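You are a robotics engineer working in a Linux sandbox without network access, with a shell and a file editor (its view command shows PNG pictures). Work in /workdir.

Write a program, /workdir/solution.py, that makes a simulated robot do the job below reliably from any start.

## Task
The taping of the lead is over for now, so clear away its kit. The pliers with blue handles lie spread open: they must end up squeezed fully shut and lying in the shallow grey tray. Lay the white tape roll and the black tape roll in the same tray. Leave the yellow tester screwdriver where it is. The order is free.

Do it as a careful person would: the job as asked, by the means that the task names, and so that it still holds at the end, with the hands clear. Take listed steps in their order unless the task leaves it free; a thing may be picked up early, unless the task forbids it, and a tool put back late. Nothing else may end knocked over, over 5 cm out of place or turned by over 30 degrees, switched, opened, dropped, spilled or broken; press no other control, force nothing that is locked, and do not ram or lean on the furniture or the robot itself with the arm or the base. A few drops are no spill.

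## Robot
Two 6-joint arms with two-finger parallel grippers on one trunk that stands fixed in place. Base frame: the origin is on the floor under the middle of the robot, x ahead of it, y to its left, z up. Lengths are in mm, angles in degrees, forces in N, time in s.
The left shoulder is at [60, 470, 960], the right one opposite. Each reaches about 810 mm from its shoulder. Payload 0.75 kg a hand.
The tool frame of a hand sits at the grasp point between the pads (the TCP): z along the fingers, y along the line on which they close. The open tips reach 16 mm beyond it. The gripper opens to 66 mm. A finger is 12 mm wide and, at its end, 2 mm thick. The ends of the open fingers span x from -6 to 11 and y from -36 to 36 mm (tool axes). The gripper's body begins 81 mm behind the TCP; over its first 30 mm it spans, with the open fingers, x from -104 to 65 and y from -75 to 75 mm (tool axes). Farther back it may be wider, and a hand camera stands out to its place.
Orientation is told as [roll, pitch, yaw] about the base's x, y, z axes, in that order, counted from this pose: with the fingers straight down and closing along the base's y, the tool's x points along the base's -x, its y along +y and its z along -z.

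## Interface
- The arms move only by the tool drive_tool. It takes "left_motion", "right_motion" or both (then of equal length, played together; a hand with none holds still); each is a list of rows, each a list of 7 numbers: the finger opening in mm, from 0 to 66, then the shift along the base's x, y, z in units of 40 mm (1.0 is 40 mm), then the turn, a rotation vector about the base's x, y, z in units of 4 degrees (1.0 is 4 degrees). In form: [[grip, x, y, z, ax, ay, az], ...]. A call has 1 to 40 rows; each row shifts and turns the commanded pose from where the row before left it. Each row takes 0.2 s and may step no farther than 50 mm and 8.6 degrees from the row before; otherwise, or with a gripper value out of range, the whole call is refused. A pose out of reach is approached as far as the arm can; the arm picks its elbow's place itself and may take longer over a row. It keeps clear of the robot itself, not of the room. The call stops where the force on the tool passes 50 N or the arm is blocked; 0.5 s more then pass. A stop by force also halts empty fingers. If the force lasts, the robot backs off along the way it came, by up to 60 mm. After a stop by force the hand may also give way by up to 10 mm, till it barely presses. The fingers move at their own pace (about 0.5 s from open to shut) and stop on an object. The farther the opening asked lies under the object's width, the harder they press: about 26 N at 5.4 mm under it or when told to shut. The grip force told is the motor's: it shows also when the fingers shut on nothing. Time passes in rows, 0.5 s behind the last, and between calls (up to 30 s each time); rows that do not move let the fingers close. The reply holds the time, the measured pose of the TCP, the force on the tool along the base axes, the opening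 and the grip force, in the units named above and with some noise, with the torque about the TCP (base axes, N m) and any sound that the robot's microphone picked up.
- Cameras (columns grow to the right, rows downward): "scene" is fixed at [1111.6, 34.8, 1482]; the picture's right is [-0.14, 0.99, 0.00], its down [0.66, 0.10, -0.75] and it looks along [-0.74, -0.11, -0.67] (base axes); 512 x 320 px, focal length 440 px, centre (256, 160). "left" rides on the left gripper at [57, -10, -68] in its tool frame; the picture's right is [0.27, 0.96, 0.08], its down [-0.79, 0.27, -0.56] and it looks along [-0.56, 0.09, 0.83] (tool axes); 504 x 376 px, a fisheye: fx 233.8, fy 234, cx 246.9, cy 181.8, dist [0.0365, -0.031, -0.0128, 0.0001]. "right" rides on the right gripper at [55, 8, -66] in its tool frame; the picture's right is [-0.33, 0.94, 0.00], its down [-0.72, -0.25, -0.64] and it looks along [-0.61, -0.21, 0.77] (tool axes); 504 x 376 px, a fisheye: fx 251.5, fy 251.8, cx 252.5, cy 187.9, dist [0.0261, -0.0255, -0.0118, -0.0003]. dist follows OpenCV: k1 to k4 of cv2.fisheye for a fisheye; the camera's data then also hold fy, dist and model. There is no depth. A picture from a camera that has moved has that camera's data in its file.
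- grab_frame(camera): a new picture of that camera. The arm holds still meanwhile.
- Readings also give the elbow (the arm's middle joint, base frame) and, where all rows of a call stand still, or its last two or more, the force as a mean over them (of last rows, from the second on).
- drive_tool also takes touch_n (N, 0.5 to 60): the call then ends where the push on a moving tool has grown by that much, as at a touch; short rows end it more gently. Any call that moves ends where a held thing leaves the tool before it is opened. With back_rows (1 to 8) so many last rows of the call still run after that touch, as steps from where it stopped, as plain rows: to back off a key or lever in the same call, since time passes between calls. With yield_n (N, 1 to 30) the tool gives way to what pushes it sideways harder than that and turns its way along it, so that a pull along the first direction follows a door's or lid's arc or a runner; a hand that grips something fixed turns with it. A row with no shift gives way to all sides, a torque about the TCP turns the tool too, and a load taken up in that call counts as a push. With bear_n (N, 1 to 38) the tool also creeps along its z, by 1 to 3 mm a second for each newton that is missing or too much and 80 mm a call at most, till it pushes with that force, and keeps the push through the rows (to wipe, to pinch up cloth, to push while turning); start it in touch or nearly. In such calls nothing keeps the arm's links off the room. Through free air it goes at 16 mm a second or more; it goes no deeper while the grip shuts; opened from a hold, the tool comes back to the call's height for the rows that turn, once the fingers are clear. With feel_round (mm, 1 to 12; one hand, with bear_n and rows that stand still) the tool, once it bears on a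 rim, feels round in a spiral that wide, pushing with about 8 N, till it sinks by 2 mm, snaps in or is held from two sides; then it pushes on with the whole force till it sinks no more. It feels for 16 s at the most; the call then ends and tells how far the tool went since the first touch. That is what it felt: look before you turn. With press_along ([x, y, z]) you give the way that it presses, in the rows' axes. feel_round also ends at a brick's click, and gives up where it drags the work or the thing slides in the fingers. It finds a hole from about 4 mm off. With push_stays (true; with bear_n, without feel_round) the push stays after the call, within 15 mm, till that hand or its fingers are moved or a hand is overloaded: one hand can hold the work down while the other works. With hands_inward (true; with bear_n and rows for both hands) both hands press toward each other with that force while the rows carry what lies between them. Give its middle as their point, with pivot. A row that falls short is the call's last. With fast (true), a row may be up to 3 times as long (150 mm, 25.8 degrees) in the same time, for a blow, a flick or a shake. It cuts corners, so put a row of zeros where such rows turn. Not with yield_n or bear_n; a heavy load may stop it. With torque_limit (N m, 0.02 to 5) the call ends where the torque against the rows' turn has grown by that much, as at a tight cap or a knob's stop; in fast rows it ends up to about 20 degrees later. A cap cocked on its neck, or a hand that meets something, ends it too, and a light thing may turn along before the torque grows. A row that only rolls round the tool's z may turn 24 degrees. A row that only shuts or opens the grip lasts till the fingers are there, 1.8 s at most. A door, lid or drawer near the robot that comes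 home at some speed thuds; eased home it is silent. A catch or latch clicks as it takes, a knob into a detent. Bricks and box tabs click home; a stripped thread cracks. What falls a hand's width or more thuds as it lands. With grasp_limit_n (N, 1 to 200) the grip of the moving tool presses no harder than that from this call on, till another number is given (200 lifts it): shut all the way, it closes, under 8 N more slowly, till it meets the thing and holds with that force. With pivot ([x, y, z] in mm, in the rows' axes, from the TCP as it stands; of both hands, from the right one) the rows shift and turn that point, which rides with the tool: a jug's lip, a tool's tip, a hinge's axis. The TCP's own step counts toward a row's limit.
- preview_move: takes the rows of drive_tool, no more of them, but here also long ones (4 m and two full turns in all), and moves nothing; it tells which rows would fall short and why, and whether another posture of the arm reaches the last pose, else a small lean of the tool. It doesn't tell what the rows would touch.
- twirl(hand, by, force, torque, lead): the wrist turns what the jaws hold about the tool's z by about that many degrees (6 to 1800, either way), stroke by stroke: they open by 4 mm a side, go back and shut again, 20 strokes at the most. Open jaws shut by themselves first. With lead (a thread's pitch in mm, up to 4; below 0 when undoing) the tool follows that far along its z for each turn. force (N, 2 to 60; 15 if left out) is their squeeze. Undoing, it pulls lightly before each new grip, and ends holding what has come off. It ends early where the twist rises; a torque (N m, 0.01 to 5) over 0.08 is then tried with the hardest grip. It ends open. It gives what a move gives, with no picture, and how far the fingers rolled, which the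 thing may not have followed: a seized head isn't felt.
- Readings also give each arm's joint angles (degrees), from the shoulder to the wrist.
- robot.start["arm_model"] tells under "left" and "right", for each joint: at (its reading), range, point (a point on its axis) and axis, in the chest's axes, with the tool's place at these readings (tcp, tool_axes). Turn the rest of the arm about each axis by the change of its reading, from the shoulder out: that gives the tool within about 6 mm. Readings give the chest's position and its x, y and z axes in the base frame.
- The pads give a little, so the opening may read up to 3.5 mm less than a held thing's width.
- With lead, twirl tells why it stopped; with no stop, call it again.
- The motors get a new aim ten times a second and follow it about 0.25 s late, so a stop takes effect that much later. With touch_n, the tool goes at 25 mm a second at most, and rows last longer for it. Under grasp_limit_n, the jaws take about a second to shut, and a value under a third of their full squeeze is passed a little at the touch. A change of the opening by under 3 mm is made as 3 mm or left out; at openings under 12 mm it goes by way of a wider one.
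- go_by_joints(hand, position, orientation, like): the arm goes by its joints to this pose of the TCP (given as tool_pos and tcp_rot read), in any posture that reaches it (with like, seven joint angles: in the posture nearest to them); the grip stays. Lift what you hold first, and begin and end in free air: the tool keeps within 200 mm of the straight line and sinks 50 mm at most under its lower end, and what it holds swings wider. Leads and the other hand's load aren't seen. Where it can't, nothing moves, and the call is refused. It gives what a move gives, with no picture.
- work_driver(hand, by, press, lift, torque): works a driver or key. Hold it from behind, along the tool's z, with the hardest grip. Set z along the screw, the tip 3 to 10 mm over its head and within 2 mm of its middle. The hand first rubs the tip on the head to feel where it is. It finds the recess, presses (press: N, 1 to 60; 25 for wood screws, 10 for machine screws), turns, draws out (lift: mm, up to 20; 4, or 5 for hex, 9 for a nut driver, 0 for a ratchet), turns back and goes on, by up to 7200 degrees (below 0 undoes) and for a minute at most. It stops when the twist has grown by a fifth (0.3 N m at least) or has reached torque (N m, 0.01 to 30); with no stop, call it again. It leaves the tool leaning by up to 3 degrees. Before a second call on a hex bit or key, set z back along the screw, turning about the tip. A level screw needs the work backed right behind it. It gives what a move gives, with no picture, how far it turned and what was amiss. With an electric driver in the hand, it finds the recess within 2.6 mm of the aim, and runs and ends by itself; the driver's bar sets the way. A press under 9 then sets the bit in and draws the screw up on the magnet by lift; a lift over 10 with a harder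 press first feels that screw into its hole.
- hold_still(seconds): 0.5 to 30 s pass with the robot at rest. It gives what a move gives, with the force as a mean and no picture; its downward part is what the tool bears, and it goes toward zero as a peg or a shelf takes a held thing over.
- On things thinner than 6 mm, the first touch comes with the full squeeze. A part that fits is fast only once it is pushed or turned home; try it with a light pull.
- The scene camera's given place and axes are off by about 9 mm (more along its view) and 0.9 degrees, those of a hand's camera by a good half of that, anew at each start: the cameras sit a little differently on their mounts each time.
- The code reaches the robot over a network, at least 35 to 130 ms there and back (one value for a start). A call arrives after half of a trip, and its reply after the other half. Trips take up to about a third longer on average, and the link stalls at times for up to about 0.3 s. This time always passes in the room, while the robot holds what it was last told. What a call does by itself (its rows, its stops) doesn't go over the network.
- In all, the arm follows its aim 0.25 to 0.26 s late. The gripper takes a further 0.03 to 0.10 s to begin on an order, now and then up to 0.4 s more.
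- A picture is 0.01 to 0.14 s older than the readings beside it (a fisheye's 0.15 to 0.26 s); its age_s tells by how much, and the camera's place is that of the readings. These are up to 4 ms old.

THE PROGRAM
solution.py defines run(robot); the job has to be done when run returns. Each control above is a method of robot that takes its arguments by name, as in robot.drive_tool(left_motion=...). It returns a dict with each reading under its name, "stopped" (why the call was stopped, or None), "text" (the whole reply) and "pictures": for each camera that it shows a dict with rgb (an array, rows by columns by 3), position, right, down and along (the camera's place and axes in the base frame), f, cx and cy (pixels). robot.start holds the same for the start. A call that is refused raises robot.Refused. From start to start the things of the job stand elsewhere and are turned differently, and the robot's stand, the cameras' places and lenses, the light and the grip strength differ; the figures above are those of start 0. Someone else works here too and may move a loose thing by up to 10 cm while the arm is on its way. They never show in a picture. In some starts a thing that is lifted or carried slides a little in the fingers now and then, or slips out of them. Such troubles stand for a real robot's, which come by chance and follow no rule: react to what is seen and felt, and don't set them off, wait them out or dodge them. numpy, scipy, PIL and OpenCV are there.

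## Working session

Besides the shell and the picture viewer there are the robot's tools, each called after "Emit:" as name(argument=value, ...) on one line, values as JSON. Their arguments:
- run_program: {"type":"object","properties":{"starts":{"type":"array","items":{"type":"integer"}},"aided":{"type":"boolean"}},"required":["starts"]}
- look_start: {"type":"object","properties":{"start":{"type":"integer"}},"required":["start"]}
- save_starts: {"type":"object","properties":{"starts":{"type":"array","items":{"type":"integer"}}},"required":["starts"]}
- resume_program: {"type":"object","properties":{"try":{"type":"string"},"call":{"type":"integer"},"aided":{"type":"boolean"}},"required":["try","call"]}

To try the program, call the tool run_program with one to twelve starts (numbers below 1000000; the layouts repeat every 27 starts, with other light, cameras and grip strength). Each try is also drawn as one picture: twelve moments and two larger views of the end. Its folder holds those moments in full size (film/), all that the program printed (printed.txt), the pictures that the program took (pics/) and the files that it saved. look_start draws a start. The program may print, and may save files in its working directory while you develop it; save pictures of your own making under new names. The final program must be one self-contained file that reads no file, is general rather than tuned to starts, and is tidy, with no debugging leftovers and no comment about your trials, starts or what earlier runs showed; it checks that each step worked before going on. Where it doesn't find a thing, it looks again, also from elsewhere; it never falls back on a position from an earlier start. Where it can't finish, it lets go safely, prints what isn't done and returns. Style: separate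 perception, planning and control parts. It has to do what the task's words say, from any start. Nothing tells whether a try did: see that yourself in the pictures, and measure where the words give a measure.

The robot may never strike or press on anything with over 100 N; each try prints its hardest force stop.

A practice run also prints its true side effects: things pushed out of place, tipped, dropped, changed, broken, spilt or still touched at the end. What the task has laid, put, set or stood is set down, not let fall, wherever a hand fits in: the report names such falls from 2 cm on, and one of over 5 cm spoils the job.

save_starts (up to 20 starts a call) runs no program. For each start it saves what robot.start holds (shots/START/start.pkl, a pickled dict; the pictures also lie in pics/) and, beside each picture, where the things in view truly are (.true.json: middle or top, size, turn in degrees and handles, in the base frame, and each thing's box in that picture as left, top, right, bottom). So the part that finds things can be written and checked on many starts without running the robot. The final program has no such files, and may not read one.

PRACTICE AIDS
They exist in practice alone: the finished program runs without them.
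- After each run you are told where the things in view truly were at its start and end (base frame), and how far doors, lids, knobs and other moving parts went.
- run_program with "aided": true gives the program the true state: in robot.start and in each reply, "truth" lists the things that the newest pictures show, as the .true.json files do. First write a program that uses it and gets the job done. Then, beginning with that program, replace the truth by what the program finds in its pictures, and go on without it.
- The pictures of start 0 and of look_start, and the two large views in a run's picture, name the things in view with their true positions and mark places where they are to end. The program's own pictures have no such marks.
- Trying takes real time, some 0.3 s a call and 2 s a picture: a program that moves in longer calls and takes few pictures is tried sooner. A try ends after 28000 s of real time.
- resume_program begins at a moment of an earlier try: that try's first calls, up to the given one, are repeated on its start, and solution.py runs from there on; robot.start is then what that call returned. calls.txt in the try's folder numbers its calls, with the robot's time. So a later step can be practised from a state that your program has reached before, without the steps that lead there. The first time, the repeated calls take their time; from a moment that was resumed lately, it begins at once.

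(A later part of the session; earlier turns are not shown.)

Emit:
run_program(starts=[131020,202017,273005,344022,415018,486002,557014,628025,699010,770022,841006,912018], aided=false)

```text
start 131020: the program ran to its end; ended at 230 s after 178 calls; force stops 0; side effects: none; picture: runs/034_start131020/film.png
truly, at the start (base frame, mm): pliers handle middle [339.0, -298.0, 704.0], turned to 25.0 degrees (shut 0.0, open 32.0); combination pliers middle [296.0, -311.0, 704.0], turned -78.0 degrees; bench tray top [378.0, 77.0, 700.0], turned -107.0 degrees; insulating tape roll middle [353.0, 252.0, 705.0], turned -136.0 degrees; insulating tape roll middle [387.0, 324.0, 705.0], turned -86.0 degrees; bench tray middle [378.0, 77.0, 708.0], turned -107.0 degrees; light bulb middle [609.0, 187.0, 723.0], turned -130.0 degrees; hand lamp holder middle [650.0, 146.0, 716.0], turned -130.0 degrees; socket one switch middle [568.0, 376.0, 759.0], turned to -22.0 degrees (shut -22.0, open 22.0); hand lamp lead middle [762.0, -17.0, 701.0]
truly, at the end (base frame, mm): pliers handle middle [375.0, 62.0, 707.0], turned to 0.0 degrees (shut 0.0, open 32.0); combination pliers middle [369.0, 41.0, 707.0], turned 5.0 degrees; bench tray top [382.0, 77.0, 700.0], turned -108.0 degrees; insulating tape roll middle [388.0, 127.0, 708.0], turned -145.0 degrees; insulating tape roll middle [327.0, 118.0, 708.0], turned -99.0 degrees; battery tester slider middle [399.0, 644.0, 721.0], slid to 0.0 (shut 0.0, open 12.0); battery tester middle [427.0, 674.0, 709.0], turned -97.0 degrees; socket one switch middle [568.0, 376.0, 759.0], turned to -22.0 degrees (shut -22.0, open 22.0)
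truly, parts that move: pliers handle turns from 0 (shut) to 32 (open) degrees: 25 at the start, -0 to 25 on the way, 0 at the end; socket one switch turns from -22 (shut) to 22 (open) degrees: -22 at the start, -22 to -22 on the way, -22 at the end; socket two switch turns from -22 (shut) to 22 (open) degrees: -22 at the start, -22 to -22 on the way, -22 at the end; battery tester slider slides from 0 (shut) to 12 (open) mm: 0 at the start, 0 to 0 on the way, 0 at the end; bulb holder switch turns from -22 (shut) to 22 (open) degrees: -22 at the start, -22 to -22 on the way, -22 at the end; top tool chest drawer slides from 0 (shut) to 438 (open) mm: 0 at the start, 0 to 0 on the way, 0 at the end; main breaker turns from -32 (shut) to 32 (open) degrees: 32 at the start, 32 to 32 on the way, 32 at the end; second tool chest drawer slides from 0 (shut) to 438 (open) mm: 0 at the start, 0 to 0 on the way, 0 at the end
The shut pliers and both rolls lie in the tray.

start 202017: the program ran to its end; ended at 312 s after 228 calls; force stops 0; side effects: none; picture: runs/034_start202017/film.png
truly, at the start (base frame, mm): pliers handle middle [369.0, -440.0, 862.0], turned to 25.0 degrees (shut 0.0, open 32.0); combination pliers middle [322.0, -424.0, 862.0], turned -113.0 degrees; bench tray top [502.0, -140.0, 858.0], turned -88.0 degrees; insulating tape roll middle [288.0, 18.0, 863.0], turned -128.0 degrees; insulating tape roll middle [457.0, 184.0, 863.0], turned 29.0 degrees; battery tester slider middle [379.0, 563.0, 884.0], slid to 0.0 (shut 0.0, open 13.0); battery tester middle [407.0, 597.0, 869.0], turned -93.0 degrees; bulb holder switch middle [593.0, 469.0, 930.0], turned to -22.0 degrees (shut -22.0, open 22.0); socket two switch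 middle [587.0, 368.0, 930.0], turned to -22.0 degrees (shut -22.0, open 22.0); blackened bulb middle [671.0, 464.0, 994.0], turned -93.0 degrees; socket one switch middle [581.0, 278.0, 930.0], turned to -22.0 degrees (shut -22.0, open 22.0); main breaker middle [638.0, 578.0, 934.0], turned to 32.0 degrees (shut -32.0, open 32.0); bench tray middle [502.0, -140.0, 866.0], turned -88.0 degrees
truly, at the end (base frame, mm): pliers handle middle [489.0, -132.0, 865.0], turned to 0.0 degrees (shut 0.0, open 32.0); combination pliers middle [496.0, -155.0, 865.0], turned 37.0 degrees; bench tray top [504.0, -145.0, 858.0], turned -87.0 degrees; insulating tape roll middle [425.0, -109.0, 867.0], turned -115.0 degrees; insulating tape roll middle [524.0, -203.0, 867.0], turned 67.0 degrees; battery tester slider middle [379.0, 563.0, 884.0], slid to 0.0 (shut 0.0, open 13.0); battery tester middle [407.0, 597.0, 869.0], turned -93.0 degrees; socket two switch middle [587.0, 368.0, 930.0], turned to -22.0 degrees (shut -22.0, open 22.0); socket one switch middle [581.0, 278.0, 930.0], turned to -22.0 degrees (shut -22.0, open 22.0)
truly, parts that move: pliers handle turns from 0 (shut) to 32 (open) degrees: 25 at the start, -0 to 25 on the way, 0 at the end; battery tester slider slides from 0 (shut) to 13 (open) mm: 0 at the start, 0 to 0 on the way, 0 at the end; bulb holder switch turns from -22 (shut) to 22 (open) degrees: -22 at the start, -22 to -22 on the way, -22 at the end; socket two switch turns from -22 (shut) to 22 (open) degrees: -22 at the start, -22 to -22 on the way, -22 at the end; socket one switch turns from -22 (shut) to 22 (open) degrees: -22 at the start, -22 to -22 on the way, -22 at the end; main breaker turns from -32 (shut) to 32 (open) degrees: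 32 at the start, 32 to 32 on the way, 32 at the end
The shut pliers and both rolls lie in the tray.

start 273005: the program ran to its end; ended at 298 s after 229 calls; force stops 0; side effects: none; picture: runs/034_start273005/film.png
truly, at the start (base frame, mm): pliers handle middle [680.0, 466.0, 770.0], turned to 25.0 degrees (shut 0.0, open 32.0); combination pliers middle [719.0, 434.0, 770.0], turned 47.0 degrees; bench tray top [528.0, 637.0, 765.0], turned -52.0 degrees; insulating tape roll middle [411.0, 755.0, 771.0], turned -29.0 degrees; insulating tape roll middle [400.0, 844.0, 771.0], turned -15.0 degrees; bench tray middle [528.0, 637.0, 774.0], turned -52.0 degrees
truly, at the end (base frame, mm): pliers handle middle [535.0, 648.0, 773.0], turned to 0.0 degrees (shut 0.0, open 32.0); combination pliers middle [532.0, 624.0, 773.0], turned 13.0 degrees; bench tray top [530.0, 638.0, 765.0], turned -52.0 degrees; insulating tape roll middle [522.0, 550.0, 775.0], turned -127.0 degrees; insulating tape roll middle [556.0, 716.0, 775.0], turned 13.0 degrees; bench tray middle [530.0, 638.0, 774.0], turned -52.0 degrees
truly, parts that move: pliers handle turns from 0 (shut) to 32 (open) degrees: 25 at the start, -0 to 25 on the way, 0 at the end; top parts chest drawer slides from 0 (shut) to 485 (open) mm: 0 at the start, 0 to 0 on the way, 0 at the end; socket one switch turns from -22 (shut) to 22 (open) degrees: -22 at the start, -22 to -22 on the way, -22 at the end; second parts chest drawer slides from 0 (shut) to 485 (open) mm: -0 at the start, -0 to -0 on the way, -0 at the end; third parts chest drawer slides from 0 (shut) to 485 (open) mm: 0 at the start, 0 to 0 on the way, 0 at the end; socket two switch turns from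 -22 (shut) to 22 (open) degrees: -22 at the start, -22 to -22 on the way, -22 at the end; bulb holder switch turns from -22 (shut) to 22 (open) degrees: -22 at the start, -22 to -22 on the way, -22 at the end
pliers: no firm grip
The shut pliers and both rolls lie in the tray.

start 344022: the program ran to its end; ended at 272 s after 210 calls; force stops 0; side effects: none; picture: runs/034_start344022/film.png
truly, at the start (base frame, mm): pliers handle middle [651.0, 379.0, 767.0], turned to 25.0 degrees (shut 0.0, open 32.0); combination pliers middle [696.0, 361.0, 768.0], turned 63.0 degrees; bench tray top [551.0, 563.0, 763.0], turned -57.0 degrees; insulating tape roll middle [399.0, 647.0, 769.0], turned 137.0 degrees; insulating tape roll middle [491.0, 815.0, 769.0], turned 152.0 degrees; bench tray middle [551.0, 563.0, 771.0], turned -57.0 degrees
truly, at the end (base frame, mm): pliers handle middle [532.0, 603.0, 770.0], turned to 0.0 degrees (shut 0.0, open 32.0); combination pliers middle [530.0, 579.0, 771.0], turned 14.0 degrees; bench tray top [551.0, 563.0, 763.0], turned -57.0 degrees; insulating tape roll middle [586.0, 518.0, 772.0], turned 5.0 degrees; insulating tape roll middle [520.0, 490.0, 772.0], turned 114.0 degrees; bench tray middle [551.0, 563.0, 771.0], turned -57.0 degrees
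truly, parts that move: pliers handle turns from 0 (shut) to 32 (open) degrees: 25 at the start, -0 to 25 on the way, 0 at the end; top parts chest drawer slides from 0 (shut) to 474 (open) mm: 0 at the start, 0 to 0 on the way, 0 at the end; socket one switch turns from -22 (shut) to 22 (open) degrees: -22 at the start, -22 to -22 on the way, -22 at the end; socket two switch turns from -22 (shut) to 22 (open) degrees: -22 at the start, -22 to -22 on the way, -22 at the end; second parts chest drawer slides from 0 (shut) to 474 (open) mm: 0 at the start, 0 to 0 on the way, 0 at the end; third parts chest drawer slides from 0 (shut) to 474 (open) mm: 0 at the start, 0 to 0 on the way, 0 at the end; bulb holder switch turns from -22 (shut) to 22 (open) degrees: -22 at the start, -22 to -22 on the way, -22 at the end
The shut pliers and both rolls lie in the tray.

start 415018: the program ran to its end; ended at 243 s after 177 calls; force stops 0; side effects: none; picture: runs/034_start415018/film.png
truly, at the start (base frame, mm): pliers handle middle [479.0, -352.0, 692.0], turned to 25.0 degrees (shut 0.0, open 32.0); combination pliers middle [439.0, -373.0, 692.0], turned -67.0 degrees; bench tray top [341.0, -64.0, 688.0], turned 96.0 degrees; insulating tape roll middle [366.0, 147.0, 693.0], turned 16.0 degrees; insulating tape roll middle [427.0, 254.0, 693.0], turned 114.0 degrees; bench tray middle [341.0, -64.0, 695.0], turned 96.0 degrees; light bulb middle [565.0, 158.0, 711.0], turned -121.0 degrees; hand lamp holder middle [612.0, 124.0, 704.0], turned -121.0 degrees
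truly, at the end (base frame, mm): pliers handle middle [336.0, -77.0, 695.0], turned to 0.0 degrees (shut 0.0, open 32.0); combination pliers middle [340.0, -99.0, 695.0], turned 30.0 degrees; bench tray top [341.0, -61.0, 688.0], turned 95.0 degrees; insulating tape roll middle [261.0, -62.0, 696.0], turned 36.0 degrees; insulating tape roll middle [320.0, -22.0, 696.0], turned 19.0 degrees
truly, parts that move: pliers handle turns from 0 (shut) to 32 (open) degrees: 25 at the start, -0 to 25 on the way, 0 at the end; battery tester slider slides from 0 (shut) to 12 (open) mm: 0 at the start, 0 to 0 on the way, 0 at the end; bulb holder switch turns from -22 (shut) to 22 (open) degrees: -22 at the start, -22 to -22 on the way, -22 at the end; socket two switch turns from -22 (shut) to 22 (open) degrees: -22 at the start, -22 to -22 on the way, -22 at the end; main breaker turns from -32 (shut) to 32 (open) degrees: 32 at the start, 32 to 32 on the way, 32 at the end; socket one switch turns from -22 (shut) to 22 (open) degrees: -22 at the start, -22 to -22 on the way, -22 at the end
The shut pliers and both rolls lie in the tray.

start 486002: the program ran to its end; ended at 215 s after 170 calls; force stops 0; side effects: none; picture: runs/034_start486002/film.png
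truly, at the start (base frame, mm): pliers handle middle [443.0, -228.0, 818.0], turned to 25.0 degrees (shut 0.0, open 32.0); combination pliers middle [444.0, -276.0, 818.0], turned -3.0 degrees; bench tray top [430.0, 36.0, 814.0], turned -97.0 degrees; insulating tape roll middle [360.0, 314.0, 819.0], turned 22.0 degrees; insulating tape roll middle [535.0, 267.0, 819.0], turned 64.0 degrees; bench tray middle [430.0, 36.0, 822.0], turned -97.0 degrees; light bulb middle [678.0, 230.0, 838.0], turned -129.0 degrees; hand lamp holder middle [723.0, 187.0, 831.0], turned -129.0 degrees
truly, at the end (base frame, mm): pliers handle middle [429.0, 23.0, 821.0], turned to 0.0 degrees (shut 0.0, open 32.0); combination pliers middle [427.0, -1.0, 821.0], turned 16.0 degrees; bench tray top [434.0, 36.0, 814.0], turned -98.0 degrees; insulating tape roll middle [373.0, 57.0, 823.0], turned -32.0 degrees; insulating tape roll middle [447.0, 90.0, 823.0], turned 11.0 degrees
truly, parts that move: pliers handle turns from 0 (shut) to 32 (open) degrees: 25 at the start, -0 to 25 on the way, 0 at the end; socket one switch turns from -22 (shut) to 22 (open) degrees: -22 at the start, -22 to -22 on the way, -22 at the end; battery tester slider slides from 0 (shut) to 13 (open) mm: -0 at the start, -0 to -0 on the way, -0 at the end; socket two switch turns from -22 (shut) to 22 (open) degrees: -22 at the start, -22 to -22 on the way, -22 at the end; bulb holder switch turns from -22 (shut) to 22 (open) degrees: -22 at the start, -22 to -22 on the way, -22 at the end
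The shut pliers and both rolls lie in the tray.

start 557014: the program ran to its end; ended at 234 s after 170 calls; force stops 0; side effects: none; picture: runs/034_start557014/film.png
truly, at the start (base frame, mm): pliers handle middle [560.0, -268.0, 825.0], turned to 25.0 degrees (shut 0.0, open 32.0); combination pliers middle [520.0, -295.0, 825.0], turned -60.0 degrees; bench tray top [430.0, -69.0, 820.0], turned -87.0 degrees; insulating tape roll middle [300.0, 165.0, 826.0], turned 53.0 degrees; insulating tape roll middle [446.0, 189.0, 826.0], turned 157.0 degrees; bench tray middle [430.0, -69.0, 828.0], turned -87.0 degrees; light bulb middle [631.0, 171.0, 845.0], turned -117.0 degrees
truly, at the end (base frame, mm): pliers handle middle [424.0, -83.0, 828.0], turned to 0.0 degrees (shut 0.0, open 32.0); combination pliers middle [427.0, -106.0, 828.0], turned 29.0 degrees; bench tray top [430.0, -70.0, 820.0], turned -86.0 degrees; insulating tape roll middle [421.0, -22.0, 829.0], turned 114.0 degrees; insulating tape roll middle [366.0, -39.0, 829.0], turned 150.0 degrees
truly, parts that move: pliers handle turns from 0 (shut) to 32 (open) degrees: 25 at the start, -0 to 25 on the way, 0 at the end; battery tester slider slides from 0 (shut) to 13 (open) mm: 0 at the start, 0 to 0 on the way, 0 at the end; main breaker turns from -32 (shut) to 32 (open) degrees: 32 at the start, 32 to 32 on the way, 32 at the end; socket one switch turns from -22 (shut) to 22 (open) degrees: -22 at the start, -22 to -22 on the way, -22 at the end; bulb holder switch turns from -22 (shut) to 22 (open) degrees: -22 at the start, -22 to -22 on the way, -22 at the end; socket two switch turns from -22 (shut) to 22 (open) degrees: -22 at the start, -22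 to -22 on the way, -22 at the end
The shut pliers and both rolls lie in the tray.

start 628025: the program ran to its end; ended at 247 s after 169 calls; force stops 0; side effects: none; picture: runs/034_start628025/film.png
truly, at the start (base frame, mm): pliers handle middle [442.0, -270.0, 840.0], turned to 25.0 degrees (shut 0.0, open 32.0); combination pliers middle [423.0, -315.0, 840.0], turned -27.0 degrees; bench tray top [408.0, 39.0, 835.0], turned 179.0 degrees; insulating tape roll middle [405.0, 217.0, 841.0], turned -18.0 degrees; insulating tape roll middle [341.0, 243.0, 841.0], turned 156.0 degrees; bench tray middle [408.0, 39.0, 844.0], turned 179.0 degrees
truly, at the end (base frame, mm): pliers handle middle [421.0, 46.0, 843.0], turned to 0.0 degrees (shut 0.0, open 32.0); combination pliers middle [439.0, 29.0, 843.0], turned 67.0 degrees; bench tray top [408.0, 39.0, 835.0], turned 180.0 degrees; insulating tape roll middle [364.0, 110.0, 844.0], turned -2.0 degrees; insulating tape roll middle [357.0, 23.0, 844.0], turned -80.0 degrees; battery tester slider middle [441.0, 672.0, 861.0], slid to 0.0 (shut 0.0, open 13.0); battery tester middle [471.0, 704.0, 847.0], turned -96.0 degrees; socket two switch middle [638.0, 471.0, 906.0], turned to -22.0 degrees (shut -22.0, open 22.0); socket one switch middle [629.0, 382.0, 906.0], turned to -22.0 degrees (shut -22.0, open 22.0)
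truly, parts that move: pliers handle turns from 0 (shut) to 32 (open) degrees: 25 at the start, -0 to 25 on the way, 0 at the end; battery tester slider slides from 0 (shut) to 13 (open) mm: 0 at the start, 0 to 0 on the way, 0 at the end; socket two switch turns from -22 (shut) to 22 (open) degrees: -22 at the start, -22 to -22 on the way, -22 at the end; socket one switch turns from -22 (shut) to 22 (open) degrees: -22 at the start, -22 to -22 on the way, -22 at the end; bulb holder switch turns from -22 (shut) to 22 (open) degrees: -22 at the start, -22 to -22 on the way, -22 at the end
The shut pliers and both rolls lie in the tray.

start 699010: the program ran to its end; ended at 315 s after 213 calls; force stops 0; side effects: none; picture: runs/034_start699010/film.png
truly, at the start (base frame, mm): pliers handle middle [477.0, -302.0, 784.0], turned to 25.0 degrees (shut 0.0, open 32.0); combination pliers middle [437.0, -322.0, 784.0], turned -69.0 degrees; bench tray top [485.0, -46.0, 780.0], turned 98.0 degrees; insulating tape roll middle [340.0, 115.0, 785.0], turned -120.0 degrees; insulating tape roll middle [465.0, 281.0, 785.0], turned -36.0 degrees; bench tray middle [485.0, -46.0, 788.0], turned 98.0 degrees; light bulb middle [636.0, 188.0, 803.0], turned -116.0 degrees; socket one switch middle [551.0, 363.0, 846.0], turned to -22.0 degrees (shut -22.0, open 22.0); hand lamp holder middle [686.0, 158.0, 796.0], turned -116.0 degrees
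truly, at the end (base frame, mm): pliers handle middle [482.0, -63.0, 787.0], turned to 0.0 degrees (shut 0.0, open 32.0); combination pliers middle [487.0, -84.0, 787.0], turned 32.0 degrees; bench tray top [485.0, -46.0, 780.0], turned 98.0 degrees; insulating tape roll middle [416.0, -10.0, 788.0], turned -23.0 degrees; insulating tape roll middle [493.0, 15.0, 788.0], turned 162.0 degrees; battery tester slider middle [323.0, 586.0, 804.0], slid to 0.0 (shut 0.0, open 12.0); battery tester middle [343.0, 622.0, 790.0], turned -83.0 degrees; socket two switch middle [542.0, 445.0, 846.0], turned to -22.0 degrees (shut -22.0, open 22.0); blackened bulb middle [602.0, 545.0, 905.0], turned -83.0 degrees; socket one switch middle [551.0, 363.0, 846.0], turned to -22.0 degrees (shut -22.0, open 22.0)
truly, parts that move: pliers handle turns from 0 (shut) to 32 (open) degrees: 25 at the start, -0 to 25 on the way, 0 at the end; socket one switch turns from -22 (shut) to 22 (open) degrees: -22 at the start, -22 to -22 on the way, -22 at the end; battery tester slider slides from 0 (shut) to 12 (open) mm: 0 at the start, 0 to 0 on the way, 0 at the end; socket two switch turns from -22 (shut) to 22 (open) degrees: -22 at the start, -22 to -22 on the way, -22 at the end; bulb holder switch turns from -22 (shut) to 22 (open) degrees: -22 at the start, -22 to -22 on the way, -22 at the end; main breaker turns from -32 (shut) to 32 (open) degrees: 32 at the start, 32 to 32 on the way, 32 at the end
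pliers: no longer where it was seen
The shut pliers and both rolls lie in the tray.

start 770022: the program ran to its end; ended at 250 s after 176 calls; force stops 0; side effects: none; picture: runs/034_start770022/film.png
truly, at the start (base frame, mm): pliers handle middle [300.0, -252.0, 858.0], turned to 25.0 degrees (shut 0.0, open 32.0); combination pliers middle [333.0, -215.0, 858.0], turned 134.0 degrees; bench tray top [377.0, 116.0, 853.0], turned -90.0 degrees; insulating tape roll middle [306.0, 377.0, 859.0], turned 117.0 degrees; insulating tape roll middle [418.0, 332.0, 859.0], turned -2.0 degrees; bench tray middle [377.0, 116.0, 862.0], turned -90.0 degrees; light bulb middle [641.0, 290.0, 879.0], turned -125.0 degrees; socket one switch middle [578.0, 496.0, 926.0], turned to -22.0 degrees (shut -22.0, open 22.0); hand lamp holder middle [690.0, 247.0, 871.0], turned -125.0 degrees; socket two switch middle [581.0, 588.0, 926.0], turned to -22.0 degrees (shut -22.0, open 22.0)
truly, at the end (base frame, mm): pliers handle middle [363.0, 107.0, 861.0], turned to 0.0 degrees (shut 0.0, open 32.0); combination pliers middle [366.0, 83.0, 861.0], turned 28.0 degrees; bench tray top [381.0, 119.0, 853.0], turned -91.0 degrees; insulating tape roll middle [302.0, 117.0, 862.0], turned 96.0 degrees; insulating tape roll middle [365.0, 170.0, 862.0], turned -74.0 degrees; socket one switch middle [578.0, 496.0, 926.0], turned to -22.0 degrees (shut -22.0, open 22.0); battery tester slider middle [366.0, 780.0, 879.0], slid to 0.0 (shut 0.0, open 14.0); socket two switch middle [581.0, 588.0, 926.0], turned to -22.0 degrees (shut -22.0, open 22.0); bulb holder switch middle [585.0, 690.0, 926.0], turned to -22.0 degrees (shut -22.0, open 22.0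); battery tester middle [393.0, 816.0, 865.0], turned -92.0 degrees
truly, parts that move: pliers handle turns from 0 (shut) to 32 (open) degrees: 25 at the start, -0 to 25 on the way, 0 at the end; socket one switch turns from -22 (shut) to 22 (open) degrees: -22 at the start, -22 to -22 on the way, -22 at the end; socket two switch turns from -22 (shut) to 22 (open) degrees: -22 at the start, -22 to -22 on the way, -22 at the end; battery tester slider slides from 0 (shut) to 14 (open) mm: 0 at the start, 0 to 0 on the way, 0 at the end; bulb holder switch turns from -22 (shut) to 22 (open) degrees: -22 at the start, -22 to -22 on the way, -22 at the end
The shut pliers and both rolls lie in the tray.

start 841006: the program ran to its end; ended at 270 s after 181 calls; force stops 0; side effects: none; picture: runs/034_start841006/film.png
truly, at the start (base frame, mm): pliers handle middle [366.0, -326.0, 772.0], turned to 25.0 degrees (shut 0.0, open 32.0); combination pliers middle [343.0, -364.0, 773.0], turned -35.0 degrees; bench tray top [461.0, -100.0, 768.0], turned -168.0 degrees; insulating tape roll middle [330.0, 145.0, 774.0], turned -45.0 degrees; insulating tape roll middle [464.0, 58.0, 774.0], turned -102.0 degrees; bench tray middle [461.0, -100.0, 776.0], turned -168.0 degrees; light bulb middle [587.0, 130.0, 791.0], turned -121.0 degrees; hand lamp holder middle [633.0, 96.0, 784.0], turned -121.0 degrees
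truly, at the end (base frame, mm): pliers handle middle [496.0, -103.0, 775.0], turned to 0.0 degrees (shut 0.0, open 32.0); combination pliers middle [478.0, -91.0, 776.0], turned -105.0 degrees; bench tray top [461.0, -100.0, 768.0], turned -168.0 degrees; insulating tape roll middle [415.0, -112.0, 777.0], turned -87.0 degrees; insulating tape roll middle [414.0, -49.0, 777.0], turned -115.0 degrees
truly, parts that move: pliers handle turns from 0 (shut) to 32 (open) degrees: 25 at the start, -0 to 25 on the way, 0 at the end; battery tester slider slides from 0 (shut) to 12 (open) mm: 0 at the start, 0 to 0 on the way, 0 at the end; socket two switch turns from -22 (shut) to 22 (open) degrees: -22 at the start, -22 to -22 on the way, -22 at the end; socket one switch turns from -22 (shut) to 22 (open) degrees: -22 at the start, -22 to -22 on the way, -22 at the end; bulb holder switch turns from -22 (shut) to 22 (open) degrees: -22 at the start, -22 to -22 on the way, -22 at the end; main breaker turns from -32 (shut) to 32 (open) degrees: 32 at the start, 32 to 32 on the way, 32 at the end
The shut pliers and both rolls lie in the tray.

start 912018: the program ran to its end; ended at 243 s after 174 calls; force stops 0; side effects: none; picture: runs/034_start912018/film.png
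truly, at the start (base frame, mm): pliers handle middle [399.0, -285.0, 788.0], turned to 25.0 degrees (shut 0.0, open 32.0); combination pliers middle [361.0, -260.0, 788.0], turned -127.0 degrees; bench tray top [412.0, -34.0, 784.0], turned -99.0 degrees; insulating tape roll middle [308.0, 126.0, 789.0], turned 143.0 degrees; insulating tape roll middle [376.0, 242.0, 789.0], turned 53.0 degrees; bench tray middle [412.0, -34.0, 792.0], turned -99.0 degrees; light bulb middle [637.0, 162.0, 807.0], turned -126.0 degrees
truly, at the end (base frame, mm): pliers handle middle [406.0, -47.0, 791.0], turned to 0.6 degrees (shut 0.0, open 32.0); combination pliers middle [408.0, -70.0, 791.0], turned 25.0 degrees; bench tray top [410.0, -35.0, 784.0], turned -99.0 degrees; insulating tape roll middle [405.0, 17.0, 792.0], turned -151.0 degrees; insulating tape roll middle [343.0, -6.0, 792.0], turned 70.0 degrees; battery tester slider middle [393.0, 606.0, 808.0], slid to 0.0 (shut 0.0, open 12.0); battery tester middle [418.0, 638.0, 794.0], turned -93.0 degrees; socket two switch middle [586.0, 431.0, 850.0], turned to -22.0 degrees (shut -22.0, open 22.0); socket one switch middle [582.0, 349.0, 850.0], turned to -22.0 degrees (shut -22.0, open 22.0)
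truly, parts that move: pliers handle turns from 0 (shut) to 32 (open) degrees: 25 at the start, -0 to 25 on the way, 0.6 at the end; battery tester slider slides from 0 (shut) to 12 (open) mm: 0 at the start, 0 to 0 on the way, 0 at the end; socket two switch turns from -22 (shut) to 22 (open) degrees: -22 at the start, -22 to -22 on the way, -22 at the end; socket one switch turns from -22 (shut) to 22 (open) degrees: -22 at the start, -22 to -22 on the way, -22 at the end; second parts chest drawer slides from 0 (shut) to 442 (open) mm: 0 at the start, 0 to 0 on the way, 0 at the end; third parts chest drawer slides from 0 (shut) to 442 (open) mm: 0 at the start, 0 to 0 on the way, 0 at the end; bulb holder switch turns from -22 (shut) to 22 (open) degrees: -22 at the start, -22 to -22 on the way, -22 at the end; main breaker turns from -32 (shut) to 32 (open) degrees: 32 at the start, 32 to 32 on the way, 32 at the end
The shut pliers and both rolls lie in the tray.
```

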